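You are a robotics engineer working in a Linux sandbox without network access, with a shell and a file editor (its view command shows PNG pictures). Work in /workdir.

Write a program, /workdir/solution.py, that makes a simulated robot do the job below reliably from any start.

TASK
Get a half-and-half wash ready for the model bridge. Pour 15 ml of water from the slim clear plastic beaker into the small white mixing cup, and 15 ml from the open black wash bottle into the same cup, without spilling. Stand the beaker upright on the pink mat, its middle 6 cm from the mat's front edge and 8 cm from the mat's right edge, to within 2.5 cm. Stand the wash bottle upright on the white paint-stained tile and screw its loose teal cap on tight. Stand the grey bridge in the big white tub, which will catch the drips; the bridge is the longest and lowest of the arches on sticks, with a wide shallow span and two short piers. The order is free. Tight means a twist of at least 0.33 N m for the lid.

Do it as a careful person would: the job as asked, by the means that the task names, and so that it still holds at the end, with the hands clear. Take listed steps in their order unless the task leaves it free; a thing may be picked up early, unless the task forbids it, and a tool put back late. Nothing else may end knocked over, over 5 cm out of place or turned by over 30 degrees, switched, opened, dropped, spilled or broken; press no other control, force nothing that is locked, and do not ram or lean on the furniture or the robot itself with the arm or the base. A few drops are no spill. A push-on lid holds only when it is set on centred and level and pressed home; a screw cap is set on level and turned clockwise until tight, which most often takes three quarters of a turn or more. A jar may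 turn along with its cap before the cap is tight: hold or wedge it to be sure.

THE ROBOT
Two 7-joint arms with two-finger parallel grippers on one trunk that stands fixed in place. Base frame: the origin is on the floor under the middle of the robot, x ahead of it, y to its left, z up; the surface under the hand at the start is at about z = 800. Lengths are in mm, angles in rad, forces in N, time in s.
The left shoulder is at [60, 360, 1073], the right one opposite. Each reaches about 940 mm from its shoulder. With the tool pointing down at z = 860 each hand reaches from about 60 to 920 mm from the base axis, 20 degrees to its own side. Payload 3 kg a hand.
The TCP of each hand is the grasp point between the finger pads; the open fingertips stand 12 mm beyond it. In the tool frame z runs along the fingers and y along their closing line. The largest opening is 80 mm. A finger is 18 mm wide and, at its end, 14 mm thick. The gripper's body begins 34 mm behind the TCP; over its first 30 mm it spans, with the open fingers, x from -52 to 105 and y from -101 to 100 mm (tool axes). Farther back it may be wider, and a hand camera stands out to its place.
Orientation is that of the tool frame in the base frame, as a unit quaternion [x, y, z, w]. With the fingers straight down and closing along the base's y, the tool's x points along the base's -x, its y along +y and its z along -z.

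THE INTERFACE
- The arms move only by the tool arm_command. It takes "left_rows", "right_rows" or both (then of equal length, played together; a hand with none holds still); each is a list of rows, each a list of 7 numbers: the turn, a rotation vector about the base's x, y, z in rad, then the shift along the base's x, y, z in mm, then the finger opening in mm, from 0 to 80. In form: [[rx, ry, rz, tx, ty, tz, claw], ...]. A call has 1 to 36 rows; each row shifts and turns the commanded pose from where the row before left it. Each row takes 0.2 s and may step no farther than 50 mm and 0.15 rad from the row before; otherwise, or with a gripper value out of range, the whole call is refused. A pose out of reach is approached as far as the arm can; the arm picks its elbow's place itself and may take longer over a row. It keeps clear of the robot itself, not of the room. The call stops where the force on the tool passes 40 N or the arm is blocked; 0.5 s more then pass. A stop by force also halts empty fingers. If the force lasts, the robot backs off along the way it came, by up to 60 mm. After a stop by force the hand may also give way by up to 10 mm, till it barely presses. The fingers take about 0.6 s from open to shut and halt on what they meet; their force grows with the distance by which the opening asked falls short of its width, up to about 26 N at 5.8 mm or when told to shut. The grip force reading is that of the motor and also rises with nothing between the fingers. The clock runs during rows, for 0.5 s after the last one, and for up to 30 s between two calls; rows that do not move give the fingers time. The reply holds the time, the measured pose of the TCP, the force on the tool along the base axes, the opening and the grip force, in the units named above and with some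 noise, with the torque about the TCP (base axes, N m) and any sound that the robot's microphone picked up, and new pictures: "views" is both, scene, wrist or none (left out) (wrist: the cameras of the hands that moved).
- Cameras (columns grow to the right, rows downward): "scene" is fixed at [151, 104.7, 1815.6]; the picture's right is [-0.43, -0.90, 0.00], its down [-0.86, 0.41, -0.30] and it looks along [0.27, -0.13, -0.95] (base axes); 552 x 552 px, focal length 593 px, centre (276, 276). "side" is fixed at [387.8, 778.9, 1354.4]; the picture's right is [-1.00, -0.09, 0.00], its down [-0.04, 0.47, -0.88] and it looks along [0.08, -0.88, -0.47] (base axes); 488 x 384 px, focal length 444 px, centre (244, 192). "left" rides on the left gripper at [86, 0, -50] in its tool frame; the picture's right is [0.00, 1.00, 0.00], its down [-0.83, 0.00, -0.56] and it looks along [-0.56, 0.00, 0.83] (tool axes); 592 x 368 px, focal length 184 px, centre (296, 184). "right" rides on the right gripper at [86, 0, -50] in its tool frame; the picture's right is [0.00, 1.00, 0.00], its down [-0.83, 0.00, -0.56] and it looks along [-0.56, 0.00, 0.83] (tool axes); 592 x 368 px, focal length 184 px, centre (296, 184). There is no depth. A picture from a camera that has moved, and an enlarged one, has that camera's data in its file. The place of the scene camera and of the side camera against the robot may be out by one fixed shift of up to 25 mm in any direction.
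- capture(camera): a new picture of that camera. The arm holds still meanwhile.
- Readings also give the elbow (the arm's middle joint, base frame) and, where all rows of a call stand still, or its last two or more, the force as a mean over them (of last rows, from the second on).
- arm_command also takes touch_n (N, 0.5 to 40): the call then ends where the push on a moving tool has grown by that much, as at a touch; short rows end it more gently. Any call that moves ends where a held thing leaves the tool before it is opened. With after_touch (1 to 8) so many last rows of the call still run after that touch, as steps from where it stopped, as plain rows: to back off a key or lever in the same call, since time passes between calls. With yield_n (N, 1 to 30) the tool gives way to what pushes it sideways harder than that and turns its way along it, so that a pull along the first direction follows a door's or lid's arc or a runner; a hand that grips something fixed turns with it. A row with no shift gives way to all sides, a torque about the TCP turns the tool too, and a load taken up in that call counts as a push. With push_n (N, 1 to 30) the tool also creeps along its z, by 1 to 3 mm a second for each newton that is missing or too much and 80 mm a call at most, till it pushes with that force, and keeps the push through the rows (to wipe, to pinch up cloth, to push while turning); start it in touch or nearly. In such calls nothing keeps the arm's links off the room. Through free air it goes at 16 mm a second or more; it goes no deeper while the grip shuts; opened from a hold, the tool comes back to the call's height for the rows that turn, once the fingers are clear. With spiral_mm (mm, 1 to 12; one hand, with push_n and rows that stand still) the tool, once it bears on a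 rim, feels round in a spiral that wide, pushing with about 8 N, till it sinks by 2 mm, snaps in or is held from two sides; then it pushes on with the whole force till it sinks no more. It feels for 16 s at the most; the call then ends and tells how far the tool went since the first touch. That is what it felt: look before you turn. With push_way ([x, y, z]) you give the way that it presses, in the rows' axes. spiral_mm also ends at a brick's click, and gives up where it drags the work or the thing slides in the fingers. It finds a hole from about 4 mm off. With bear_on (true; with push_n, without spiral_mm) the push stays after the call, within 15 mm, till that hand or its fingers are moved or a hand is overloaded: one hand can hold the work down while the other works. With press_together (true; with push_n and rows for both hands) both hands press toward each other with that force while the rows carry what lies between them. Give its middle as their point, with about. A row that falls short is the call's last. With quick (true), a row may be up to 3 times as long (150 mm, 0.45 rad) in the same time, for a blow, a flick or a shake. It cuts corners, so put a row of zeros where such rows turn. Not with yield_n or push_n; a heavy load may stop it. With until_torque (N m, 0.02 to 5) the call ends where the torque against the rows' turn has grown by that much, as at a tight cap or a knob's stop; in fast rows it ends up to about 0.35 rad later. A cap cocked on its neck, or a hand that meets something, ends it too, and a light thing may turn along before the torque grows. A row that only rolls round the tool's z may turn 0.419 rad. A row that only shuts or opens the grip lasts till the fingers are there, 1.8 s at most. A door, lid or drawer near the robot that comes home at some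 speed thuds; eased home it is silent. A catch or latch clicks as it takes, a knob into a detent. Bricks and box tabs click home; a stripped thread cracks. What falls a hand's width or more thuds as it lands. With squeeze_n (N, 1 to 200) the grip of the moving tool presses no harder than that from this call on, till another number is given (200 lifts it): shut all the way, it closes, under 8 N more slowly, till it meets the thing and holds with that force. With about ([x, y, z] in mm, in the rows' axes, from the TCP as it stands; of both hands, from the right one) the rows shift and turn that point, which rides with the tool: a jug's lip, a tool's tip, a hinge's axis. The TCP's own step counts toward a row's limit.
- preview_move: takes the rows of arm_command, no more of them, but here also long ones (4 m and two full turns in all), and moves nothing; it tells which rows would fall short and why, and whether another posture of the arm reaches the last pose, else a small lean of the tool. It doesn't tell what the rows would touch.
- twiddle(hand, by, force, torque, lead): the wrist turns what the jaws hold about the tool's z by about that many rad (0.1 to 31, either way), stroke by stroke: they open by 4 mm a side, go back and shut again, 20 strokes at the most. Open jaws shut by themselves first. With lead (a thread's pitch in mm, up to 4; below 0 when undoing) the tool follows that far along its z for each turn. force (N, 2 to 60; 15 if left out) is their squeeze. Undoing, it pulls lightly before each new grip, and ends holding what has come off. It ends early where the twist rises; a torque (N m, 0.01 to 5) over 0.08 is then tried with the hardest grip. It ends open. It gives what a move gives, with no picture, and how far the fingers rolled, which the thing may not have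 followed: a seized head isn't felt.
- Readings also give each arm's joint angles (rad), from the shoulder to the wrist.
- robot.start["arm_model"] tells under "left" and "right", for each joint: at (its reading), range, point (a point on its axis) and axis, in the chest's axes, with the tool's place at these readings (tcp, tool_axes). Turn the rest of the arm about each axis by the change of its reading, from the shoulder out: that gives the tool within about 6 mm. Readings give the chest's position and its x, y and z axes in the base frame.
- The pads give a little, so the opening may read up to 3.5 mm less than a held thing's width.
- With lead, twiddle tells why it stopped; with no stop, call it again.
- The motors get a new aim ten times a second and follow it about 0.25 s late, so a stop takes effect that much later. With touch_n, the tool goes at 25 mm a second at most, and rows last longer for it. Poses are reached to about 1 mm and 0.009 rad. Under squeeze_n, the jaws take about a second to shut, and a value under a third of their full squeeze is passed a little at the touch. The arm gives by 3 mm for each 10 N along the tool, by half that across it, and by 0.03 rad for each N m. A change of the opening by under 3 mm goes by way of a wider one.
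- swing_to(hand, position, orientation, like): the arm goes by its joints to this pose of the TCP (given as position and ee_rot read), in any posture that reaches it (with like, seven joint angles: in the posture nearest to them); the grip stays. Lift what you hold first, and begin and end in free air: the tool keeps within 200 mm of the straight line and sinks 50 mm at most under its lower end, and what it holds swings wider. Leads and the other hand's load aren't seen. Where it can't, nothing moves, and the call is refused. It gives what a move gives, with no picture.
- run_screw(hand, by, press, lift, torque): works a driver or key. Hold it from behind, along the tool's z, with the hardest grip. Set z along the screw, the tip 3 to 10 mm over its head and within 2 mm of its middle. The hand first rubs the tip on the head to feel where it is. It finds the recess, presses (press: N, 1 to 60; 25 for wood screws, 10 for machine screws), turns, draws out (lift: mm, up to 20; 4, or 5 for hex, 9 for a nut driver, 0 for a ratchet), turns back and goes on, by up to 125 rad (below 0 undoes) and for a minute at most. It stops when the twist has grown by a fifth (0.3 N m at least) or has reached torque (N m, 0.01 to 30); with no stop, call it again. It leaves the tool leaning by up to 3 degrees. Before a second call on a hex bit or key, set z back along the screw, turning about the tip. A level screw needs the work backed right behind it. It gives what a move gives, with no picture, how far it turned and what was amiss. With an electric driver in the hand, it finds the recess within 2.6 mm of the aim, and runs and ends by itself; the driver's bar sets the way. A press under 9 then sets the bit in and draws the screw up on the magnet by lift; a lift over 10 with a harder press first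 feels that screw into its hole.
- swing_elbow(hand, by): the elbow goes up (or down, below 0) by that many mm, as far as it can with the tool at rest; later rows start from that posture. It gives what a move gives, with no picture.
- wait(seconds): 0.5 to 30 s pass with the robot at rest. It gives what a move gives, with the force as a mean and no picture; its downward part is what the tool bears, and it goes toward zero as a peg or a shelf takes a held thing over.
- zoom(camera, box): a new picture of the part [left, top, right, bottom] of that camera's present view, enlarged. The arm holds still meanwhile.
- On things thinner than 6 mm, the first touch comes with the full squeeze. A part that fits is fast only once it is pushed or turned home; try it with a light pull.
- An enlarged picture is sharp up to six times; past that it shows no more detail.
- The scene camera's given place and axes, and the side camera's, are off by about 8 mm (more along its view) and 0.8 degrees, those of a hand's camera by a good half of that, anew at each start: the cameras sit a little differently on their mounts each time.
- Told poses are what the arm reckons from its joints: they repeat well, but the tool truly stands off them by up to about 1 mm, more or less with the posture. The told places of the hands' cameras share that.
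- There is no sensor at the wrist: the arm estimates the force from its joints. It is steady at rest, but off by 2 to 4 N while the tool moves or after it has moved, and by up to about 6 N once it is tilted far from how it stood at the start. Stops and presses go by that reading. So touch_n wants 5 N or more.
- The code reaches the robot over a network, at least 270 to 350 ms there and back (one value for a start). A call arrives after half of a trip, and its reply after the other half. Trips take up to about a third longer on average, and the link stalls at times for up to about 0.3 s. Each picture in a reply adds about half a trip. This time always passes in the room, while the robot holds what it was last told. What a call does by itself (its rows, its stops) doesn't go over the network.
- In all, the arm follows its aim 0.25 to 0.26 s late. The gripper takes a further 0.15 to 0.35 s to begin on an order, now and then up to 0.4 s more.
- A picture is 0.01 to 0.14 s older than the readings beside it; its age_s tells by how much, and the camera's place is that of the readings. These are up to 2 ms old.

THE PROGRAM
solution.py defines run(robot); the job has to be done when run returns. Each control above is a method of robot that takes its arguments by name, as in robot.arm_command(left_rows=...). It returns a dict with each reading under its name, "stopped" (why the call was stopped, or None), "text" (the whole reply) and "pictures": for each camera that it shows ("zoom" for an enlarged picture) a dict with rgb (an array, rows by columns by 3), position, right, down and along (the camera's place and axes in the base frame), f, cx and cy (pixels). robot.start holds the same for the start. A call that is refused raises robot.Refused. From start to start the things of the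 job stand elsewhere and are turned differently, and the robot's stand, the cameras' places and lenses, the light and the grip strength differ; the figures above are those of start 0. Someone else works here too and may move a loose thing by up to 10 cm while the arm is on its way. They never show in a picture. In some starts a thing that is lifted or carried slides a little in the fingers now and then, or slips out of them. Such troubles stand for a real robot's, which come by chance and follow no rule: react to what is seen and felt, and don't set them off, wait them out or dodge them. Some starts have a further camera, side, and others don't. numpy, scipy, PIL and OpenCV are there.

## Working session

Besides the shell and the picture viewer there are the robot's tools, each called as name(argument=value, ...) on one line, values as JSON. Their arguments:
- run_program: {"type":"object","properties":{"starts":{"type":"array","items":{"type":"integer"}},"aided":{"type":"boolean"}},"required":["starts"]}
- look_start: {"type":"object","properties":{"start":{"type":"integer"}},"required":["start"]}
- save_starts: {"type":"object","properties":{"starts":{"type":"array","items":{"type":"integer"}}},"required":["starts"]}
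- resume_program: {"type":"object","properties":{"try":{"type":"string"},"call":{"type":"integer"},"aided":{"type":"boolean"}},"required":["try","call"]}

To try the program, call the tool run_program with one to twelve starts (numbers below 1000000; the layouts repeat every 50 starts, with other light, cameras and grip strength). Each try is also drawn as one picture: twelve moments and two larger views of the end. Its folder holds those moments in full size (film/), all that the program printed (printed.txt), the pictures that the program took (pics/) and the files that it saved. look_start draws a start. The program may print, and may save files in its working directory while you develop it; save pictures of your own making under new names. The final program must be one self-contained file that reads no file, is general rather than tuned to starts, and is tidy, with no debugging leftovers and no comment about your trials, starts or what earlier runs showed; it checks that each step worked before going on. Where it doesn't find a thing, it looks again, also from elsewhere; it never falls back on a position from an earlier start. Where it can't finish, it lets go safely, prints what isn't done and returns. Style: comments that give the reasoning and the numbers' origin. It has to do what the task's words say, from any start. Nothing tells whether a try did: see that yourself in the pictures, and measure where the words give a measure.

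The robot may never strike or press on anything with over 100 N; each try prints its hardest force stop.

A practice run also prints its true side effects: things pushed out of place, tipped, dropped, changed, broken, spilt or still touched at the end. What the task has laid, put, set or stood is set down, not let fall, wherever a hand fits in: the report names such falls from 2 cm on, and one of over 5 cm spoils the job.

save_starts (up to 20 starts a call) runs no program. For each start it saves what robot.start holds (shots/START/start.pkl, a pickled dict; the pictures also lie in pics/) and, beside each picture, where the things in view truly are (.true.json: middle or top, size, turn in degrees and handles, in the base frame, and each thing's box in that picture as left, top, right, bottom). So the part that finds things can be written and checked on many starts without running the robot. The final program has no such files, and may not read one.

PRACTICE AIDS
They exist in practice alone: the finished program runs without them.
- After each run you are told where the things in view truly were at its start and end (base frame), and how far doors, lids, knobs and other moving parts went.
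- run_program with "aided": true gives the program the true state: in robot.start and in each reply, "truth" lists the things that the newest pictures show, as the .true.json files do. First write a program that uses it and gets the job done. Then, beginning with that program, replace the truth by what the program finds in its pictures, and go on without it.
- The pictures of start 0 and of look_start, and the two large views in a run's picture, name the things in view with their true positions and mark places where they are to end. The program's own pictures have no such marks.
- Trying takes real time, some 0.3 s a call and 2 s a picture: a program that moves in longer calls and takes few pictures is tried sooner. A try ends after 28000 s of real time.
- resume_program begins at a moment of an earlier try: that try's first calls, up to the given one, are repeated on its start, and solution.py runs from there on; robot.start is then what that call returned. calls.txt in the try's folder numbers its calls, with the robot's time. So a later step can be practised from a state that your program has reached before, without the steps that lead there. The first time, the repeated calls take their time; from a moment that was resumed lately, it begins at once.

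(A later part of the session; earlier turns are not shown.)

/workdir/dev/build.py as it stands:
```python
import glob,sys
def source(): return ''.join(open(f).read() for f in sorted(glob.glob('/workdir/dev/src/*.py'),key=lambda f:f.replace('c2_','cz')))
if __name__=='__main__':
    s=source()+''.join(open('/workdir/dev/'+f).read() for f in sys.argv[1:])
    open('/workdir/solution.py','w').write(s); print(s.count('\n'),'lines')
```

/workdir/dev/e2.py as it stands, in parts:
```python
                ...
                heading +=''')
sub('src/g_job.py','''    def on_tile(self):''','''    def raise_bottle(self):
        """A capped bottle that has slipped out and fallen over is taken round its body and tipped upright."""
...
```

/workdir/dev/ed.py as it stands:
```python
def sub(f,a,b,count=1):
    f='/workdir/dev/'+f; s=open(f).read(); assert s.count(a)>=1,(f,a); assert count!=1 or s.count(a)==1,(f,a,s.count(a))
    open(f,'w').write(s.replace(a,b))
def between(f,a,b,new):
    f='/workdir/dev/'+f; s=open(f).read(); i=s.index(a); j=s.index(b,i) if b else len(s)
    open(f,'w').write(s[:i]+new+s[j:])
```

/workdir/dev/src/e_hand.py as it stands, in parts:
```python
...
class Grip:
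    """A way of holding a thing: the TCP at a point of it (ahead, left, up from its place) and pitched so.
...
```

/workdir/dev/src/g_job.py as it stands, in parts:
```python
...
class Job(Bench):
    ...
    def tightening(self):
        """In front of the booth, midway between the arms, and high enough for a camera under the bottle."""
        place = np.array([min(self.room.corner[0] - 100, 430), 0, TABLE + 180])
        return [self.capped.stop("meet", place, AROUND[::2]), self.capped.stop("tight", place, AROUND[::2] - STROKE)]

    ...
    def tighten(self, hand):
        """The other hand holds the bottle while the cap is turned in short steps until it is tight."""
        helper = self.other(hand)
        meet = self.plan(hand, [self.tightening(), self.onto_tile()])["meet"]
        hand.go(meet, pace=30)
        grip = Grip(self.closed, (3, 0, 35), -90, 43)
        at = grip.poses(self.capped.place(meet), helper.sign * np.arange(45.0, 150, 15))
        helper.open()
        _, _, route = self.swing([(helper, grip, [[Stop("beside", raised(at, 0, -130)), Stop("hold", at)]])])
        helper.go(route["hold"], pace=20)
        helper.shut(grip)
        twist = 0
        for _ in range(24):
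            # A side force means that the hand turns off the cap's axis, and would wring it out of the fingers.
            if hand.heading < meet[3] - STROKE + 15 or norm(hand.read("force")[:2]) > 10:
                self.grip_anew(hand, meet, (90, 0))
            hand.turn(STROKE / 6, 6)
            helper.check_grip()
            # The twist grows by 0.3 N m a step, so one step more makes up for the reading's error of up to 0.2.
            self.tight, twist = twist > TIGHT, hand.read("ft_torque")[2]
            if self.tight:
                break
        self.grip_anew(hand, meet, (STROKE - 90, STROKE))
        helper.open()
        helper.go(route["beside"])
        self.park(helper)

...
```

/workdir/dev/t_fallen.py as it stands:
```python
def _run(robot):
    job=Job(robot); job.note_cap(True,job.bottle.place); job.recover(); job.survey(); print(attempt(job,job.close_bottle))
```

resume_program(try="021_start175", call=131, aided=true)

```text
start 175: the program ran to its end; ended at 501 s after 72 calls; force stops 0; side effects: none; picture: runs/022_start175/film.png
truly, at the start (base frame, mm): water beaker middle [476.0, -136.0, 836.0], turned -32.0 degrees; mixing cup middle [397.0, -230.0, 821.0], turned 28.0 degrees; craft mat middle [900.0, 70.0, 792.0], turned -90.0 degrees; wash bottle middle [459.0, -2.0, 845.0], turned -131.0 degrees; palette tile middle [472.0, 131.0, 803.0], turned -175.0 degrees; low model bridge arch middle [872.0, 209.0, 810.0], turned -104.0 degrees; slop tub middle [398.0, 362.0, 840.0], turned -161.0 degrees; booth fan switch middle [806.0, 192.0, 1181.0], turned to -24.0 degrees (shut -24.0, open 24.0); booth light switch middle [820.0, 138.0, 1181.0], turned to 24.0 degrees (shut -24.0, open 24.0); lid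 middle [420.0, 220.0, 808.0], turned -90.0 degrees; flat paintbrush middle [755.0, -290.0, 806.0], turned 86.0 degrees; left-hand brick wing wall middle [695.0, -124.0, 806.0], turned -87.0 degrees; mixing cup middle [810.0, -340.0, 823.0], turned -70.0 degrees; right-hand brick wing wall middle [690.0, -55.0, 806.0], turned -93.0 degrees; left-hand brick wing wall middle [842.0, -138.0, 806.0], turned -92.0 degrees; right-hand stone wing wall middle [695.0, 18.0, 806.0], turned -88.0 degrees
truly, at the end (base frame, mm): water beaker middle [660.0, -319.0, 838.0], turned 164.0 degrees; mixing cup middle [397.0, -230.0, 821.0], turned 28.0 degrees; craft mat middle [900.0, 70.0, 792.0], turned -90.0 degrees; wash bottle middle [470.0, 137.0, 852.0], turned 35.0 degrees; palette tile middle [472.0, 131.0, 803.0], turned -175.0 degrees; low model bridge arch middle [872.0, 209.0, 810.0], turned -104.0 degrees; slop tub middle [398.0, 362.0, 840.0], turned -161.0 degrees
truly, parts that move: booth fan switch turns from -24 (shut) to 24 (open) degrees: -24 at the start, -24 to -24 on the way, -24 at the end; booth light switch turns from -24 (shut) to 24 (open) degrees: 24 at the start, 24 to 24 on the way, 24 at the end; airbrush trigger slides from 0 (shut) to 4 (open) mm: -0 at the start, -0 to -0 on the way, -0 at the end
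True
```

```bash
cd /workdir/dev; awk '$1+0>0{n=$1+0} n>=152' ../runs/022_start175/log.txt | sed -e "s/ q \[[^]]*\]//" | grep -v "search \(tub\|tile\|cup\|beaker\)" | cut -c1-200
```

```text
152 take/swing/swing l 385.8 [510.4, 415.7, 1064.9] F [-1.5, 1.2, -0.3] T 0.12 0.03 g 79.9 0.1 
153 take/swing/swing l 388.6 [465.0, 13.5, 935.6] F [0.2, -0.5, -0.4] T -0.07 -0.1 g 79.9 0.0 
154 raise_bottle/take/go l 390.1 [465.4, 13.7, 935.9] F [0.3, -0.8, -0.5] T -0.03 0.0 g 79.9 0.0 
155 take/look/picture l 
    search fallen bottle 1 25 [497.3  34.2 800. ] 34 0.86 err [33.3 22.2]
156 raise_bottle/take/go l 392.4 [465.1, 13.0, 891.9] F [-1.1, -0.4, -0.6] T 0.04 0.0 g 79.9 0.1 
157 take/look/picture l 
    search fallen bottle 1 25 [497.1  34.  800. ] 33 0.89 err [33.1 22. ]
158 raise_bottle/take/go l 395.2 [465.4, 14.1, 825.5] F [-0.3, -0.2, 0.3] T 0.04 -0.13 g 79.9 0.1 
159 raise_bottle/take/shut l 397.5 [465.3, 14.1, 825.6] F [-0.5, -0.1, 0.2] T 0.0 -0.05 g 43.5 22.9 
160 raise_bottle/take/go l 399.9 [465.4, 13.2, 931.6] F [0.3, -0.8, -1.7] T -0.22 -0.07 g 43.5 22.7  BOTTLE[463  12 928]128.0/90 CAP[497  34 928]-57.0/90
    plan left ['above'] 10 0.1s [[30.0, 70.0]]
161 raise_bottle/set_down/go l 404.5 [375.6, -17.5, 952.7] F [-1.2, 0.9, 0.5] T -0.17 -0.11 g 43.5 23.2  BOTTLE[379 -16 950]33.0/0 CAP[379 -15 991]-46.0/0
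162 raise_bottle/set_down/lower l 411.3 [376.3, -17.2, 847.2] F [-2.9, 1.3, 2.9] T -0.28 -0.04 g 43.5 23.2 stopped in row 29 (left hand): touch BOTTLE[380 -15 845]32.0/0 CAP[380 -15 886]-46.0/0
163 raise_bottle/set_down/open l 413.2 [376.3, -17.2, 847.2] F [-3.2, 1.4, 2.4] T -0.26 -0.13 g 79.9 0.1 
164 raise_bottle/set_down/go l 415.2 [374.9, -17.1, 952.9] F [-3.0, 1.0, 0.5] T -0.27 0.0 g 79.9 0.1 
    plan left ['home'] 3 0.1s [[240.0, 10.0]]
165 park/swing/swing l 417.5 [491.7, 422.4, 1090.7] F [-0.6, 1.6, 0.4] T -0.1 -0.01 g 79.9 0.1 
166 park/swing/swing l 419.6 [249.2, 680.3, 1100.4] F [-1.2, -0.6, -1.5] T 0.02 -0.09 g 79.9 0.0 
    plan left ['hover', 'meet', 'view'] 13 1.4s [[195.0, 0.0], [210.0, 0.0], [60.0, 0.0]]
167 take/swing/swing l 423.5 [500.9, 417.0, 1108.9] F [-0.9, 0.3, 0.2] T -0.05 -0.17 g 79.9 0.2 
168 take/swing/swing l 426.0 [447.0, 4.2, 1003.9] F [-2.4, 0.0, 0.9] T 0.03 0.01 g 79.9 0.1 
169 close_bottle/take/open l 428.6 [446.3, 3.2, 1003.5] F [-1.7, 0.0, 0.8] T 0.07 -0.07 g 61.9 0.0 
170 close_bottle/take/go l 430.1 [446.3, 3.1, 1003.7] F [-1.5, -0.1, 0.4] T 0.07 -0.11 g 61.9 0.1 
171 take/look/picture l 
    search capped bottle 1 25 [378.8 -15.7 800. ] 0 1.00 err [-1.2 -0.7]
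172 close_bottle/take/go l 432.4 [418.5, -5.7, 938.4] F [-0.1, -0.7, 0.0] T 0.07 -0.04 g 61.9 0.1 
173 take/look/picture l 
    search capped bottle 1 25 [379.1 -15.5 800. ] 0 0.91 err [-0.9 -0.5]
174 close_bottle/take/go l 435.2 [378.7, -15.6, 893.1] F [-0.4, -0.6, 0.9] T 0.08 -0.02 g 61.9 0.1 
175 close_bottle/take/shut l 437.3 [378.9, -15.5, 893.1] F [-0.7, -0.5, 0.7] T 0.04 -0.01 g 33.0 22.7 
176 close_bottle/take/go l 439.8 [378.3, -14.8, 999.1] F [-0.6, 0.4, -1.7] T -0.08 -0.21 g 33.0 22.9  BOTTLE[379 -15 951]32.0/0 CAP[379 -15 992]-46.0/0
    plan left ['meet', 'view'] 9 0.2s [[210.0, 0.0], [75.0, 0.0]]
177 close_bottle/tighten/go l 442.1 [430.6, -0.0, 1073.5] F [-1.2, -0.8, -0.9] T -0.11 -0.18 g 33.0 23.1  BOTTLE[ 431    1 1025]48.0/1 CAP[ 431    0 1066]-31.0/1
    plan right ['beside'] 21 0.1s [[-105.0, -90.0]]
178 tighten/swing/swing r 446.2 [472.5, -398.3, 1132.4] F [1.5, -0.8, -4.9] T -0.04 0.21 g 79.9 0.1 
179 tighten/swing/swing r 449.5 [395.6, -128.9, 1015.2] F [1.3, -0.2, -5.0] T 0.03 0.15 g 79.9 0.0 
180 close_bottle/tighten/go r 452.1 [429.4, -2.7, 1015.5] F [0.8, -0.3, -2.9] T -0.09 -0.15 g 79.9 0.0 
181 close_bottle/tighten/shut r 454.6 [429.5, -2.9, 1015.3] F [1.2, 0.7, -2.6] T -0.08 0.01 g 43.2 22.4 
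182 close_bottle/tighten/turn l 456.7 [430.1, -0.5, 1073.2] F [-2.4, 0.0, 0.1] T 0.36 -0.42 g 32.6 22.9  BOTTLE[ 431    0 1025]29.0/0 CAP[ 431    0 1066]-50.0/0
183 close_bottle/tighten/turn l 458.7 [429.7, -0.4, 1073.2] F [-3.9, 0.5, -0.8] T 0.52 -0.56 g 33.0 23.0  BOTTLE[ 431   -1 1025]28.0/1 CAP[ 432   -1 1065]-51.0/1
184 close_bottle/tighten/turn l 460.8 [429.9, -0.4, 1073.3] F [-5.9, 2.3, -0.9] T 0.59 -0.64 g 32.6 23.5 
185 tighten/grip_anew/open l 463.3 [431.9, 2.2, 1073.5] F [1.3, 5.2, -0.7] T -0.08 0.05 g 78.5 0.1  BOTTLE[ 428   -2 1025]19.0/1 CAP[ 429   -2 1065]-59.0/1
186 tighten/grip_anew/turn l 464.7 [429.1, 2.3, 1072.7] F [-6.1, 10.5, 0.6] T -0.35 0.41 g 78.2 0.0  BOTTLE[ 432   -5 1024]20.0/2 CAP[ 433   -5 1065]-59.0/2
187 tighten/grip_anew/picture l 
188 tighten/grip_anew/turn l 467.3 [430.5, -0.6, 1073.4] F [-1.1, -0.1, -1.4] T -0.02 0.11 g 79.9 0.1  BOTTLE[ 430   -1 1025]19.0/1 CAP[ 430   -1 1065]-59.0/1
189 tighten/grip_anew/picture l 
190 tighten/grip_anew/go l 469.4 [429.5, -5.9, 1073.7] F [-1.2, 0.2, -1.3] T 0.01 0.03 g 79.9 0.0 
191 tighten/grip_anew/shut l 471.6 [429.2, -5.8, 1073.7] F [-2.0, 0.7, -0.5] T 0.02 0.12 g 32.6 22.9 
192 close_bottle/tighten/open r 474.0 [429.1, -2.7, 1014.8] F [0.9, 1.0, -2.3] T -0.06 0.02 g 79.9 0.0  BOTTLE[ 430   -1 1025]20.0/2 CAP[ 431   -1 1065]-59.0/2
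193 close_bottle/tighten/go r 476.0 [395.9, -128.2, 1014.5] F [1.4, 0.9, -2.9] T -0.09 0.04 g 79.9 0.0 
    plan right ['home'] 4 0.0s [[180.0, 10.0]]
194 park/swing/swing r 479.0 [464.3, -422.1, 1147.7] F [2.9, -1.4, -3.5] T 0.01 0.23 g 79.9 0.0 
195 park/swing/swing r 481.9 [249.6, -680.4, 1099.7] F [0.1, 0.2, -0.7] T -0.05 -0.08 g 79.9 0.0 
    plan left ['view'] 4 0.0s [[75.0, 0.0]]
196 close_bottle/go l 484.1 [455.8, 71.8, 1020.2] F [-0.9, -0.9, 0.0] T 0.05 0.03 g 32.6 23.3  BOTTLE[456  78 971]20.0/2 CAP[ 457   77 1012]-58.0/2
197 close_bottle/look/picture l  HELD [ 5.8  1.1 -0.7] tilt 2/-0
    plan left ['above'] 3 0.1s [[90.0, 0.0]]
198 close_bottle/set_down/go l 486.6 [471.9, 131.9, 1005.6] F [-0.7, 0.8, 0.1] T -0.06 -0.09 g 32.6 22.3  BOTTLE[471 137 957]35.0/1 CAP[472 137 997]-44.0/1
199 close_bottle/set_down/lower l 493.3 [471.7, 131.3, 901.0] F [-0.9, 0.5, 0.1] T -0.04 -0.28 g 32.6 22.8 stopped in row 29 (left hand): touch BOTTLE[471 137 852]35.0/1 CAP[472 137 893]-43.0/1
200 close_bottle/set_down/open l 495.2 [471.7, 131.3, 901.0] F [-0.9, 0.1, -0.8] T -0.05 -0.35 g 61.5 0.1  BOTTLE[470 137 852]35.0/0 CAP[470 137 892]-43.0/0
201 close_bottle/set_down/go l 497.2 [472.2, 131.0, 1005.8] F [-0.6, 0.3, -0.7] T -0.13 -0.22 g 61.5 0.1 
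202 close_bottle/look/picture l 
    search capped bottle 1 25 [469.5 137.4 807. ] 0 0.80 err [-0.5  0.4]
    plan left ['home'] 3 0.1s [[180.0, 10.0]]
203 park/swing/swing l 500.9 [250.7, 679.4, 1100.2] F [-0.7, 0.0, 0.5] T -0.05 -0.11 g 61.5 0.0 
-- close_bottle 203 500.9
```

```bash
cd /workdir/dev; cat > e3.py <<'E'
from ed import *
sub('src/g_job.py','''        grip = Grip(self.closed, (3, 0, 35), -90, 43)
''','''        grip = Grip(self.closed, (3, 0, 20), -90, 43)       # so low that the upper fingers pass over its body
''')
sub('src/g_job.py','TABLE + 180])','TABLE + 190])')
E
python3 e3.py; python3 build.py wrap.py t_state.py t_fallen.py
```

```text
1676 lines
```

resume_program(try="021_start175", call=131, aided=true)

```text
start 175: the program ran to its end; ended at 494 s after 70 calls; force stops 0; side effects: none; picture: runs/023_start175/film.png
truly, at the start (base frame, mm): water beaker middle [476.0, -136.0, 836.0], turned -32.0 degrees; mixing cup middle [397.0, -230.0, 821.0], turned 28.0 degrees; craft mat middle [900.0, 70.0, 792.0], turned -90.0 degrees; wash bottle middle [459.0, -2.0, 845.0], turned -131.0 degrees; palette tile middle [472.0, 131.0, 803.0], turned -175.0 degrees; low model bridge arch middle [872.0, 209.0, 810.0], turned -104.0 degrees; slop tub middle [398.0, 362.0, 840.0], turned -161.0 degrees; booth fan switch middle [806.0, 192.0, 1181.0], turned to -24.0 degrees (shut -24.0, open 24.0); booth light switch middle [820.0, 138.0, 1181.0], turned to 24.0 degrees (shut -24.0, open 24.0); lid middle [420.0, 220.0, 808.0], turned -90.0 degrees; flat paintbrush middle [755.0, -290.0, 806.0], turned 86.0 degrees; left-hand brick wing wall middle [695.0, -124.0, 806.0], turned -87.0 degrees; mixing cup middle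 [810.0, -340.0, 823.0], turned -70.0 degrees; right-hand brick wing wall middle [690.0, -55.0, 806.0], turned -93.0 degrees; left-hand brick wing wall middle [842.0, -138.0, 806.0], turned -92.0 degrees; right-hand stone wing wall middle [695.0, 18.0, 806.0], turned -88.0 degrees
truly, at the end (base frame, mm): water beaker middle [660.0, -319.0, 838.0], turned 164.0 degrees; mixing cup middle [397.0, -230.0, 821.0], turned 28.0 degrees; craft mat middle [900.0, 70.0, 792.0], turned -90.0 degrees; wash bottle middle [471.0, 131.0, 852.0], turned 59.0 degrees; palette tile middle [472.0, 131.0, 803.0], turned -175.0 degrees; low model bridge arch middle [872.0, 209.0, 810.0], turned -104.0 degrees; slop tub middle [398.0, 362.0, 840.0], turned -161.0 degrees
truly, parts that move: booth fan switch turns from -24 (shut) to 24 (open) degrees: -24 at the start, -24 to -24 on the way, -24 at the end; booth light switch turns from -24 (shut) to 24 (open) degrees: 24 at the start, 24 to 24 on the way, 24 at the end
True
```

```bash
cd /workdir/dev; grep "tighten\|HELD\|beside" $(ls -d ../runs/*_start175 | tail -1)/log.txt | sed -e "s/ q \[[^]]*\]//" | cut -c1-200
```

```text
177 close_bottle/tighten/go l 440.7 [430.4, -0.0, 1083.6] F [-0.5, -0.3, -0.9] T -0.18 -0.06 g 33.0 23.4  BOTTLE[ 430    0 1035]48.0/0 CAP[ 430    0 1076]-31.0/0
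    plan right ['beside'] 11 0.1s [[-90.0, -90.0]]
178 tighten/swing/swing r 445.8 [430.0, -132.6, 1010.0] F [-0.5, 1.2, -3.7] T -0.02 -0.21 g 79.9 0.0 
179 close_bottle/tighten/go r 448.5 [429.6, -3.3, 1009.9] F [-0.6, 0.1, -5.3] T 0.02 -0.01 g 79.9 0.1 
180 close_bottle/tighten/shut r 450.8 [429.9, -3.5, 1009.9] F [-1.2, 0.5, -5.6] T 0.0 -0.06 g 42.5 22.6 
181 close_bottle/tighten/turn l 452.9 [430.6, -0.1, 1083.6] F [-1.0, -0.8, -0.8] T 0.46 -0.56 g 32.6 23.1 
182 close_bottle/tighten/turn l 454.9 [430.6, -0.0, 1083.6] F [-1.0, 0.4, -0.6] T 0.43 -0.78 g 32.6 23.3 
183 tighten/grip_anew/open l 457.1 [430.5, 0.1, 1083.7] F [-0.7, -0.1, -1.0] T -0.11 -0.13 g 79.9 0.0 
184 tighten/grip_anew/turn l 458.6 [430.4, -0.0, 1083.7] F [-0.4, -1.0, -1.3] T -0.07 -0.24 g 79.9 0.0 
185 tighten/grip_anew/picture l 
186 tighten/grip_anew/turn l 461.2 [430.6, 0.1, 1083.6] F [-1.3, 0.0, -1.3] T 0.03 -0.24 g 79.9 0.1 
187 tighten/grip_anew/picture l 
188 tighten/grip_anew/go l 463.2 [429.9, 0.5, 1083.4] F [-1.3, -0.2, -0.3] T -0.08 -0.24 g 79.9 0.1 
189 tighten/grip_anew/shut l 465.7 [429.9, 0.5, 1083.4] F [-0.8, -0.2, -0.2] T -0.07 -0.16 g 32.6 23.0 
190 close_bottle/tighten/open r 467.9 [429.9, -3.6, 1009.7] F [-1.0, 1.3, -3.2] T -0.02 -0.21 g 79.9 0.1 
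191 close_bottle/tighten/go r 470.0 [429.5, -132.5, 1010.9] F [2.1, 2.0, -3.1] T -0.09 0.18 g 79.9 0.0 
195 close_bottle/look/picture l  HELD [ 0.   0.5 -0.3] tilt 0/-0
```

```bash
cd /workdir/dev; python3 build.py wrap.py
```

```text
1671 lines
```

run_program(starts=[180,181,182,183,184,187,188,189,190,192], aided=true)

```text
start 180: the program ran to its end; ended at 393 s after 178 calls; force stops 0; side effects: none; picture: runs/024_start180/film.png
truly, at the start (base frame, mm): water beaker middle [380.0, -292.0, 836.0], turned 112.0 degrees; mixing cup middle [488.0, -319.0, 821.0], turned 132.0 degrees; craft mat middle [900.0, -30.0, 792.0], turned -90.0 degrees; wash bottle middle [366.0, -114.0, 845.0], turned 155.0 degrees; palette tile middle [417.0, -1.0, 803.0], turned -7.0 degrees; low model bridge arch middle [871.0, 109.0, 810.0], turned -104.0 degrees; slop tub middle [419.0, 392.0, 840.0], turned 125.0 degrees; booth fan switch middle [806.0, 92.0, 1181.0], turned to -24.0 degrees (shut -24.0, open 24.0); booth light switch middle [820.0, 38.0, 1181.0], turned to 24.0 degrees (shut -24.0, open 24.0); lid middle [420.0, 120.0, 808.0], turned -90.0 degrees; left-hand brick wing wall middle [695.0, -224.0, 806.0], turned -87.0 degrees; flat paintbrush middle [755.0, -390.0, 806.0], turned 86.0 degrees; airbrush trigger middle [717.0, 500.0, 893.0], slid to -0.0 (shut 0.0, open 4.0); left-hand stone wing wall middle [787.0, 335.0, 811.0], turned -85.0 degrees; right-hand brick wing wall middle [690.0, -155.0, 806.0], turned -93.0 degrees; left-hand brick wing wall middle [832.0, 273.0, 811.0], turned -121.0 degrees
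truly, at the end (base frame, mm): water beaker middle [661.0, -420.0, 838.0], turned 143.0 degrees; mixing cup middle [488.0, -319.0, 821.0], turned 132.0 degrees; craft mat middle [900.0, -30.0, 792.0], turned -90.0 degrees; wash bottle middle [417.0, -1.0, 852.0], turned -56.0 degrees; palette tile middle [417.0, -1.0, 803.0], turned -7.0 degrees; low model bridge arch middle [421.0, 348.0, 860.0], turned 44.0 degrees; slop tub middle [419.0, 392.0, 840.0], turned 125.0 degrees
truly, parts that move: booth fan switch turns from -24 (shut) to 24 (open) degrees: -24 at the start, -24 to -24 on the way, -24 at the end; booth light switch turns from -24 (shut) to 24 (open) degrees: 24 at the start, 24 to 24 on the way, 24 at the end; airbrush trigger slides from 0 (shut) to 4 (open) mm: -0 at the start, -0 to -0 on the way, -0 at the end; small spray bottle trigger turns from 0 (shut) to 20 (open) degrees: -0 at the start, -0 to -0 on the way, -0 at the end
bo 71.7:7.0 | bo 75.1:13.8 | bo 74.3:13.8 | bo 76.2:16.1 | be 51.4:4.5 | be 56.6:14.2 |

start 181: the program ran to its end; ended at 244 s after 94 calls; force stops 0; side effects: spilled 55 ml or g; something was spilt; picture: runs/024_start181/film.png
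truly, at the start (base frame, mm): water beaker middle [438.0, -460.0, 836.0], turned -29.0 degrees; mixing cup middle [428.0, -351.0, 821.0], turned -102.0 degrees; craft mat middle [900.0, -30.0, 792.0], turned -90.0 degrees; wash bottle middle [494.0, 17.0, 845.0], turned 8.0 degrees; palette tile middle [440.0, -165.0, 803.0], turned -64.0 degrees; low model bridge arch middle [871.0, 109.0, 810.0], turned -104.0 degrees; slop tub middle [453.0, 297.0, 840.0], turned 10.0 degrees; booth fan switch middle [806.0, 92.0, 1181.0], turned to -24.0 degrees (shut -24.0, open 24.0); booth light switch middle [820.0, 38.0, 1181.0], turned to 24.0 degrees (shut -24.0, open 24.0); left-hand brick wing wall middle [832.0, 274.0, 811.0], turned -121.0 degrees; left-hand stone wing wall middle [787.0, 335.0, 811.0], turned -85.0 degrees; left-hand brick wing wall middle [695.0, -224.0, 806.0], turned -87.0 degrees; right-hand brick wing wall middle [690.0, -154.0, 806.0], turned -93.0 degrees; right-hand stone wing wall middle [695.0, -82.0, 806.0], turned -88.0 degrees; lid middle [420.0, 120.0, 808.0], turned -90.0 degrees; stone tunnel portal middle [978.0, 205.0, 833.0], turned -92.0 degrees
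truly, at the end (base frame, mm): water beaker middle [375.0, -61.0, 836.0], turned -113.0 degrees; mixing cup middle [427.0, -349.0, 821.0], turned -102.0 degrees; craft mat middle [900.0, -30.0, 792.0], turned -90.0 degrees; wash bottle middle [468.0, 1.0, 845.0], turned -10.0 degrees; palette tile middle [440.0, -165.0, 803.0], turned -64.0 degrees; low model bridge arch middle [871.0, 109.0, 810.0], turned -104.0 degrees; slop tub middle [453.0, 297.0, 840.0], turned 10.0 degrees; lid middle [420.0, 120.0, 808.0], turned -90.0 degrees; right-hand stone wing wall middle [695.0, -82.0, 806.0], turned -88.0 degrees; right-hand brick wing wall middle [690.0, -154.0, 806.0], turned -93.0 degrees; left-hand brick wing wall middle [695.0, -224.0, 806.0], turned -87.0 degrees
truly, parts that move: booth fan switch turns from -24 (shut) to 24 (open) degrees: -24 at the start, -24 to -24 on the way, -24 at the end; booth light switch turns from -24 (shut) to 24 (open) degrees: 24 at the start, 24 to 24 on the way, 24 at the end; airbrush trigger slides from 0 (shut) to 4 (open) mm: -0 at the start, -0 to -0 on the way, -0 at the end
bo 71.7:7.6 | bo 74.7:13.2 | bo 74.5:12.9 | bo 76.8:17.6 | be 51.4:8.9 | be 53.7:11.2 | be 55.7:12.7 | be 56.9:10.8 | be 59.7:10.8 | be 62.5:11.0 | be 65.3:11.0 | be 68.1:13.3 | Trouble: only 13 ml came out of the beaker
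Giving up: something is in the way under the beaker
Not done: pour 15 ml of water
Not done: stand the beaker on the mat
Not done: cap the bottle and stand it on the tile
Not done: stand the bridge in the tub

start 182: the program ran to its end; ended at 436 s after 188 calls; force stops 0; side effects: none; picture: runs/024_start182/film.png
truly, at the start (base frame, mm): water beaker middle [404.0, -160.0, 836.0], turned 178.0 degrees; mixing cup middle [480.0, -190.0, 821.0], turned 118.0 degrees; craft mat middle [850.0, 20.0, 792.0], turned -90.0 degrees; wash bottle middle [483.0, -88.0, 845.0], turned 118.0 degrees; palette tile middle [430.0, 67.0, 803.0], turned -60.0 degrees; low model bridge arch middle [821.0, 159.0, 810.0], turned -104.0 degrees; slop tub middle [368.0, 266.0, 840.0], turned 102.0 degrees; booth fan switch middle [756.0, 142.0, 1181.0], turned to -24.0 degrees (shut -24.0, open 24.0); booth light switch middle [770.0, 88.0, 1181.0], turned to 24.0 degrees (shut -24.0, open 24.0); lid middle [370.0, 170.0, 808.0], turned -90.0 degrees; right-hand stone wing wall middle [645.0, -32.0, 806.0], turned -88.0 degrees; left-hand brick wing wall middle [645.0, -174.0, 806.0], turned -87.0 degrees; flat paintbrush middle [705.0, -340.0, 806.0], turned 86.0 degrees; right-hand brick wing wall middle [640.0, -105.0, 806.0], turned -93.0 degrees; mixing cup middle [760.0, -390.0, 823.0], turned -70.0 degrees
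truly, at the end (base frame, mm): water beaker middle [611.0, -370.0, 838.0], turned -46.0 degrees; mixing cup middle [480.0, -190.0, 821.0], turned 118.0 degrees; craft mat middle [850.0, 20.0, 792.0], turned -90.0 degrees; wash bottle middle [427.0, 62.0, 852.0], turned 174.0 degrees; palette tile middle [430.0, 67.0, 803.0], turned -60.0 degrees; low model bridge arch middle [330.0, 244.0, 860.0], turned -17.0 degrees; slop tub middle [368.0, 266.0, 840.0], turned 102.0 degrees
truly, parts that move: booth fan switch turns from -24 (shut) to 24 (open) degrees: -24 at the start, -24 to -24 on the way, -24 at the end; booth light switch turns from -24 (shut) to 24 (open) degrees: 24 at the start, 24 to 24 on the way, 24 at the end; airbrush trigger slides from 0 (shut) to 4 (open) mm: -0 at the start, -0 to -0 on the way, -0 at the end
bo 71.7:3.5 | bo 77.3:15.6 | be 51.4:8.0 | be 54.3:11.4 | be 55.9:14.4 |

start 183: the program ran to its end; ended at 407 s after 178 calls; force stops 0; side effects: none; picture: runs/024_start183/film.png
truly, at the start (base frame, mm): water beaker middle [508.0, -208.0, 836.0], turned 151.0 degrees; mixing cup middle [325.0, -125.0, 821.0], turned 106.0 degrees; craft mat middle [850.0, 20.0, 792.0], turned -90.0 degrees; wash bottle middle [444.0, -56.0, 845.0], turned 37.0 degrees; palette tile middle [496.0, 91.0, 805.0], turned -29.0 degrees; low model bridge arch middle [821.0, 159.0, 810.0], turned -104.0 degrees; slop tub middle [454.0, 378.0, 840.0], turned 163.0 degrees; booth fan switch middle [756.0, 142.0, 1181.0], turned to -24.0 degrees (shut -24.0, open 24.0); booth light switch middle [770.0, 88.0, 1181.0], turned to 24.0 degrees (shut -24.0, open 24.0); flat paintbrush middle [705.0, -340.0, 806.0],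 turned 86.0 degrees; left-hand brick wing wall middle [645.0, -174.0, 806.0], turned -87.0 degrees; lid middle [370.0, 170.0, 808.0], turned -90.0 degrees; mixing cup middle [760.0, -390.0, 823.0], turned -70.0 degrees; right-hand brick wing wall middle [640.0, -105.0, 806.0], turned -93.0 degrees; left-hand brick wing wall middle [792.0, -188.0, 806.0], turned -92.0 degrees; right-hand stone wing wall middle [645.0, -32.0, 806.0], turned -88.0 degrees
truly, at the end (base frame, mm): water beaker middle [611.0, -370.0, 838.0], turned 46.0 degrees; mixing cup middle [325.0, -125.0, 821.0], turned 106.0 degrees; craft mat middle [850.0, 20.0, 792.0], turned -90.0 degrees; wash bottle middle [496.0, 92.0, 853.0], turned 73.0 degrees; palette tile middle [496.0, 91.0, 805.0], turned -29.0 degrees; low model bridge arch middle [487.0, 348.0, 860.0], turned 91.0 degrees; slop tub middle [454.0, 378.0, 840.0], turned 163.0 degrees; sponge middle [595.0, 650.0, 816.0]
truly, parts that move: booth fan switch turns from -24 (shut) to 24 (open) degrees: -24 at the start, -24 to -24 on the way, -24 at the end; booth light switch turns from -24 (shut) to 24 (open) degrees: 24 at the start, 24 to 24 on the way, 24 at the end; airbrush trigger slides from 0 (shut) to 4 (open) mm: -0 at the start, -0 to -0 on the way, -0 at the end; small spray bottle trigger turns from 0 (shut) to 20 (open) degrees: -0 at the start, -0 to -0 on the way, -0 at the end
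bo 71.7:6.3 | bo 75.5:13.6 | bo 74.8:15.2 | be 51.4:6.8 | be 55.1:13.7 | be 54.4:13.9 | be 55.5:15.7 |

start 184: the program ran to its end; ended at 406 s after 176 calls; force stops 0; side effects: none; picture: runs/024_start184/film.png
truly, at the start (base frame, mm): water beaker middle [454.0, -269.0, 836.0], turned 18.0 degrees; mixing cup middle [373.0, -317.0, 821.0], turned -66.0 degrees; craft mat middle [850.0, 70.0, 792.0], turned -90.0 degrees; wash bottle middle [338.0, -169.0, 845.0], turned -30.0 degrees; palette tile middle [393.0, -12.0, 803.0], turned 38.0 degrees; low model bridge arch middle [821.0, 209.0, 810.0], turned -104.0 degrees; slop tub middle [372.0, 459.0, 840.0], turned 112.0 degrees; booth fan switch middle [756.0, 192.0, 1181.0], turned to -24.0 degrees (shut -24.0, open 24.0); booth light switch middle [770.0, 138.0, 1181.0], turned to 24.0 degrees (shut -24.0, open 24.0); flat paintbrush middle [705.0, -290.0, 806.0], turned 86.0 degrees; right-hand stone wing wall middle [645.0, 18.0, 806.0], turned -88.0 degrees; mixing cup middle [760.0, -340.0, 823.0], turned -70.0 degrees; left-hand brick wing wall middle [782.0, 374.0, 811.0], turned -121.0 degrees; left-hand stone wing wall middle [789.0, 23.0, 806.0], turned -94.0 degrees; rinse jar middle [810.0, -470.0, 842.0], turned -90.0 degrees; right-hand brick wing wall middle [640.0, -54.0, 806.0], turned -93.0 degrees
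truly, at the end (base frame, mm): water beaker middle [609.0, -320.0, 838.0], turned 92.0 degrees; mixing cup middle [373.0, -317.0, 821.0], turned -66.0 degrees; craft mat middle [850.0, 70.0, 792.0], turned -90.0 degrees; wash bottle middle [391.0, -10.0, 852.0], turned 14.0 degrees; palette tile middle [393.0, -12.0, 803.0], turned 38.0 degrees; low model bridge arch middle [357.0, 410.0, 859.0], turned 28.0 degrees; slop tub middle [373.0, 459.0, 840.0], turned 112.0 degrees; sponge middle [595.0, 700.0, 816.0]
truly, parts that move: booth fan switch turns from -24 (shut) to 24 (open) degrees: -24 at the start, -24 to -24 on the way, -24 at the end; booth light switch turns from -24 (shut) to 24 (open) degrees: 24 at the start, 24 to 24 on the way, 24 at the end; airbrush trigger slides from 0 (shut) to 4 (open) mm: -0 at the start, -0 to -0 on the way, -0 at the end
bo 71.7:2.2 | bo 78.3:12.0 | bo 78.5:14.4 | be 51.4:4.4 | be 56.7:13.1 | be 56.2:14.6 |

start 187: the program ran to its end; ended at 395 s after 176 calls; force stops 0; side effects: none; picture: runs/024_start187/film.png
truly, at the start (base frame, mm): water beaker middle [303.0, -254.0, 836.0], turned -7.0 degrees; mixing cup middle [470.0, -350.0, 821.0], turned -115.0 degrees; craft mat middle [800.0, 20.0, 792.0], turned -90.0 degrees; wash bottle middle [464.0, 30.0, 845.0], turned 20.0 degrees; palette tile middle [428.0, -149.0, 803.0], turned 150.0 degrees; low model bridge arch middle [771.0, 159.0, 810.0], turned -104.0 degrees; slop tub middle [348.0, 303.0, 840.0], turned 68.0 degrees; booth fan switch middle [706.0, 142.0, 1181.0], turned to -24.0 degrees (shut -24.0, open 24.0); booth light switch middle [720.0, 88.0, 1181.0], turned to 24.0 degrees (shut -24.0, open 24.0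); lid middle [320.0, 170.0, 808.0], turned -90.0 degrees; flat paintbrush middle [655.0, -340.0, 806.0], turned 86.0 degrees; left-hand brick wing wall middle [595.0, -174.0, 806.0], turned -87.0 degrees; mixing cup middle [710.0, -390.0, 823.0], turned -70.0 degrees; right-hand stone wing wall middle [595.0, -32.0, 806.0], turned -88.0 degrees; left-hand brick wing wall middle [732.0, 323.0, 811.0], turned -121.0 degrees; left-hand stone wing wall middle [687.0, 385.0, 811.0], turned -85.0 degrees
truly, at the end (base frame, mm): water beaker middle [559.0, -369.0, 838.0], turned 53.0 degrees; mixing cup middle [470.0, -350.0, 821.0], turned -115.0 degrees; craft mat middle [800.0, 20.0, 792.0], turned -90.0 degrees; wash bottle middle [427.0, -150.0, 852.0], turned -16.0 degrees; palette tile middle [428.0, -149.0, 803.0], turned 150.0 degrees; low model bridge arch middle [306.0, 288.0, 860.0], turned -28.0 degrees; slop tub middle [348.0, 303.0, 840.0], turned 68.0 degrees; sponge middle [545.0, 650.0, 816.0]; airbrush trigger middle [617.0, 550.0, 893.0], slid to -0.0 (shut 0.0, open 4.0)
truly, parts that move: booth fan switch turns from -24 (shut) to 24 (open) degrees: -24 at the start, -24 to -24 on the way, -24 at the end; booth light switch turns from -24 (shut) to 24 (open) degrees: 24 at the start, 24 to 24 on the way, 24 at the end; airbrush trigger slides from 0 (shut) to 4 (open) mm: -0 at the start, -0 to -0 on the way, -0 at the end
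bo 71.7:7.4 | bo 74.8:14.2 | be 51.4:5.1 | be 56.2:15.6 |

start 188: the program ran to its end; ended at 418 s after 181 calls; force stops 0; side effects: none; picture: runs/024_start188/film.png
truly, at the start (base frame, mm): water beaker middle [448.0, -425.0, 836.0], turned -32.0 degrees; mixing cup middle [351.0, -305.0, 821.0], turned -73.0 degrees; craft mat middle [850.0, 20.0, 792.0], turned -90.0 degrees; wash bottle middle [365.0, -211.0, 845.0], turned 156.0 degrees; palette tile middle [401.0, -37.0, 803.0], turned 145.0 degrees; low model bridge arch middle [821.0, 159.0, 810.0], turned -104.0 degrees; slop tub middle [417.0, 413.0, 840.0], turned 122.0 degrees; flat paintbrush middle [705.0, -340.0, 806.0], turned 86.0 degrees; left-hand brick wing wall middle [645.0, -174.0, 806.0], turned -87.0 degrees; lid middle [370.0, 170.0, 808.0], turned -90.0 degrees; mixing cup middle [760.0, -390.0, 823.0], turned -70.0 degrees; right-hand brick wing wall middle [640.0, -105.0, 806.0], turned -93.0 degrees; booth fan switch middle [756.0, 142.0, 1181.0], turned to -24.0 degrees (shut -24.0, open 24.0); right-hand stone wing wall middle [645.0, -32.0, 806.0], turned -88.0 degrees; booth light switch middle [770.0, 88.0, 1181.0], turned to 24.0 degrees (shut -24.0, open 24.0); left-hand brick wing wall middle [792.0, -188.0, 806.0], turned -92.0 degrees
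truly, at the end (base frame, mm): water beaker middle [609.0, -369.0, 838.0], turned -92.0 degrees; mixing cup middle [351.0, -305.0, 821.0], turned -73.0 degrees; craft mat middle [850.0, 20.0, 792.0], turned -90.0 degrees; wash bottle middle [399.0, -37.0, 852.0], turned 0.0 degrees; palette tile middle [401.0, -37.0, 803.0], turned 145.0 degrees; low model bridge arch middle [373.0, 423.0, 860.0], turned -60.0 degrees; slop tub middle [417.0, 413.0, 840.0], turned 122.0 degrees; sponge middle [595.0, 650.0, 816.0]
truly, parts that move: booth fan switch turns from -24 (shut) to 24 (open) degrees: -24 at the start, -24 to -24 on the way, -24 at the end; booth light switch turns from -24 (shut) to 24 (open) degrees: 24 at the start, 24 to 24 on the way, 24 at the end; airbrush trigger slides from 0 (shut) to 4 (open) mm: -0 at the start, -0 to -0 on the way, -0 at the end; second bench drawer unit drawer slides from 0 (shut) to 475 (open) mm: 0 at the start, 0 to 0 on the way, 0 at the end
bo 71.7:6.4 | bo 75.4:13.6 | bo 74.7:14.1 | be 51.4:0.8 | be 59.6:13.2 | be 58.8:13.4 | be 60.3:15.1 |

start 189: the program ran to its end; ended at 396 s after 178 calls; force stops 0; side effects: none; picture: runs/024_start189/film.png
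truly, at the start (base frame, mm): water beaker middle [399.0, -371.0, 836.0], turned 10.0 degrees; mixing cup middle [438.0, -216.0, 821.0], turned -144.0 degrees; craft mat middle [900.0, 70.0, 792.0], turned -90.0 degrees; wash bottle middle [473.0, 2.0, 845.0], turned 146.0 degrees; palette tile middle [550.0, 153.0, 805.0], turned -55.0 degrees; low model bridge arch middle [871.0, 209.0, 810.0], turned -104.0 degrees; slop tub middle [490.0, 359.0, 840.0], turned 49.0 degrees; booth fan switch middle [806.0, 192.0, 1181.0], turned to -24.0 degrees (shut -24.0, open 24.0); lid middle [420.0, 220.0, 808.0], turned -90.0 degrees; booth light switch middle [820.0, 138.0, 1181.0], turned to 24.0 degrees (shut -24.0, open 24.0); right-hand stone wing wall middle [695.0, 18.0, 806.0], turned -88.0 degrees; flat paintbrush middle [755.0, -290.0, 806.0], turned 86.0 degrees; left-hand brick wing wall middle [695.0, -124.0, 806.0], turned -87.0 degrees; right-hand brick wing wall middle [690.0, -54.0, 806.0], turned -93.0 degrees; mixing cup middle [810.0, -340.0, 823.0], turned -70.0 degrees
truly, at the end (base frame, mm): water beaker middle [659.0, -319.0, 838.0], turned -110.0 degrees; mixing cup middle [438.0, -216.0, 821.0], turned -144.0 degrees; craft mat middle [900.0, 70.0, 792.0], turned -90.0 degrees; wash bottle middle [548.0, 153.0, 853.0], turned -28.0 degrees; palette tile middle [550.0, 153.0, 805.0], turned -55.0 degrees; low model bridge arch middle [477.0, 396.0, 859.0], turned -118.0 degrees; slop tub middle [490.0, 359.0, 840.0], turned 49.0 degrees
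truly, parts that move: booth fan switch turns from -24 (shut) to 24 (open) degrees: -24 at the start, -24 to -24 on the way, -24 at the end; booth light switch turns from -24 (shut) to 24 (open) degrees: 24 at the start, 24 to 24 on the way, 24 at the end
bo 71.7:6.6 | bo 75.3:12.8 | bo 75.4:15.0 | be 51.4:5.6 | be 55.9:14.0 | be 54.7:14.0 | be 56.4:16.3 |

start 190: the program ran to its end; ended at 404 s after 176 calls; force stops 0; side effects: none; picture: runs/024_start190/film.png
truly, at the start (base frame, mm): water beaker middle [447.0, -523.0, 836.0], turned 92.0 degrees; mixing cup middle [474.0, -195.0, 821.0], turned 78.0 degrees; craft mat middle [900.0, -30.0, 792.0], turned -90.0 degrees; wash bottle middle [535.0, 70.0, 845.0], turned 137.0 degrees; palette tile middle [415.0, -67.0, 803.0], turned 73.0 degrees; low model bridge arch middle [871.0, 109.0, 810.0], turned -104.0 degrees; slop tub middle [424.0, 336.0, 840.0], turned -13.0 degrees; booth fan switch middle [806.0, 92.0, 1181.0], turned to -24.0 degrees (shut -24.0, open 24.0); booth light switch middle [820.0, 38.0, 1181.0], turned to 24.0 degrees (shut -24.0, open 24.0); lid middle [420.0, 120.0, 808.0], turned -90.0 degrees; left-hand brick wing wall middle [695.0, -224.0, 806.0], turned -87.0 degrees; right-hand brick wing wall middle [690.0, -154.0, 806.0], turned -93.0 degrees
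truly, at the end (base frame, mm): water beaker middle [658.0, -419.0, 838.0], turned 2.0 degrees; mixing cup middle [474.0, -195.0, 821.0], turned 78.0 degrees; craft mat middle [900.0, -30.0, 792.0], turned -90.0 degrees; wash bottle middle [414.0, -67.0, 852.0], turned -2.0 degrees; palette tile middle [415.0, -67.0, 803.0], turned 73.0 degrees; low model bridge arch middle [425.0, 290.0, 860.0], turned 44.0 degrees; slop tub middle [424.0, 336.0, 840.0], turned -13.0 degrees
truly, parts that move: booth fan switch turns from -24 (shut) to 24 (open) degrees: -24 at the start, -24 to -24 on the way, -24 at the end; booth light switch turns from -24 (shut) to 24 (open) degrees: 24 at the start, 24 to 24 on the way, 24 at the end; airbrush trigger slides from 0 (shut) to 4 (open) mm: -0 at the start, -0 to -0 on the way, -0 at the end
bo 71.7:6.4 | bo 75.4:14.3 | be 51.4:5.2 | be 56.2:13.2 | be 55.7:14.7 |

start 192: the program ran to its end; ended at 270 s after 112 calls; force stops 0; side effects: none; picture: runs/024_start192/film.png
truly, at the start (base frame, mm): water beaker middle [437.0, -431.0, 836.0], turned 89.0 degrees; mixing cup middle [496.0, -146.0, 821.0], turned -7.0 degrees; craft mat middle [850.0, 20.0, 792.0], turned -90.0 degrees; wash bottle middle [363.0, 109.0, 845.0], turned 108.0 degrees; palette tile middle [430.0, -13.0, 803.0], turned -171.0 degrees; low model bridge arch middle [821.0, 159.0, 810.0], turned -104.0 degrees; slop tub middle [351.0, 344.0, 840.0], turned 143.0 degrees; booth fan switch middle [756.0, 142.0, 1181.0], turned to -24.0 degrees (shut -24.0, open 24.0); booth light switch middle [770.0, 88.0, 1181.0], turned to 24.0 degrees (shut -24.0, open 24.0); left-hand brick wing wall middle [645.0, -174.0,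 806.0], turned -87.0 degrees; flat paintbrush middle [705.0, -340.0, 806.0], turned 86.0 degrees; right-hand brick wing wall middle [640.0, -105.0, 806.0], turned -93.0 degrees; mixing cup middle [760.0, -390.0, 823.0], turned -70.0 degrees; left-hand brick wing wall middle [792.0, -188.0, 806.0], turned -92.0 degrees; right-hand stone wing wall middle [645.0, -32.0, 806.0], turned -88.0 degrees; right-hand stone wing wall middle [790.0, -123.0, 806.0], turned -87.0 degrees
truly, at the end (base frame, mm): water beaker middle [609.0, -369.0, 838.0], turned -61.0 degrees; mixing cup middle [496.0, -146.0, 821.0], turned -7.0 degrees; craft mat middle [850.0, 20.0, 792.0], turned -90.0 degrees; wash bottle middle [472.0, 180.0, 845.0], turned -26.0 degrees; palette tile middle [430.0, -13.0, 803.0], turned -171.0 degrees; low model bridge arch middle [821.0, 159.0, 810.0], turned -104.0 degrees; slop tub middle [351.0, 344.0, 840.0], turned 143.0 degrees; lid middle [472.0, 180.0, 888.0], turned 139.0 degrees; right-hand stone wing wall middle [645.0, -32.0, 806.0], turned -88.0 degrees; right-hand brick wing wall middle [640.0, -105.0, 806.0], turned -93.0 degrees; left-hand brick wing wall middle [782.0, 323.0, 811.0], turned -121.0 degrees; left-hand stone wing wall middle [737.0, 385.0, 811.0], turned -85.0 degrees; booth fan switch middle [756.0, 142.0, 1181.0], turned to -24.0 degrees (shut -24.0, open 24.0); booth light switch middle [770.0, 88.0, 1181.0], turned to 24.0 degrees (shut -24.0, open 24.0); left-hand stone wing wall middle [789.0, -27.0, 806.0], turned -94.0 degrees; left-hand brick wing wall middle [645.0, -174.0, 806.0], turned -87.0 degrees
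truly, parts that move: booth fan switch turns from -24 (shut) to 24 (open) degrees: -24 at the start, -24 to -24 on the way, -24 at the end; booth light switch turns from -24 (shut) to 24 (open) degrees: 24 at the start, 24 to 24 on the way, 24 at the end; airbrush trigger slides from 0 (shut) to 4 (open) mm: -0 at the start, -0 to -0 on the way, -0 at the end
bo 71.7:6.4 | bo 75.4:13.6 | bo 74.7:15.9 | be 51.4:5.4 | be 56.0:15.3 | Trouble: the cap does not sink over the bottle's neck
Giving up: something is in the way under the cap
Not done: cap the bottle and stand it on the tile
Not done: stand the bridge in the tub
```

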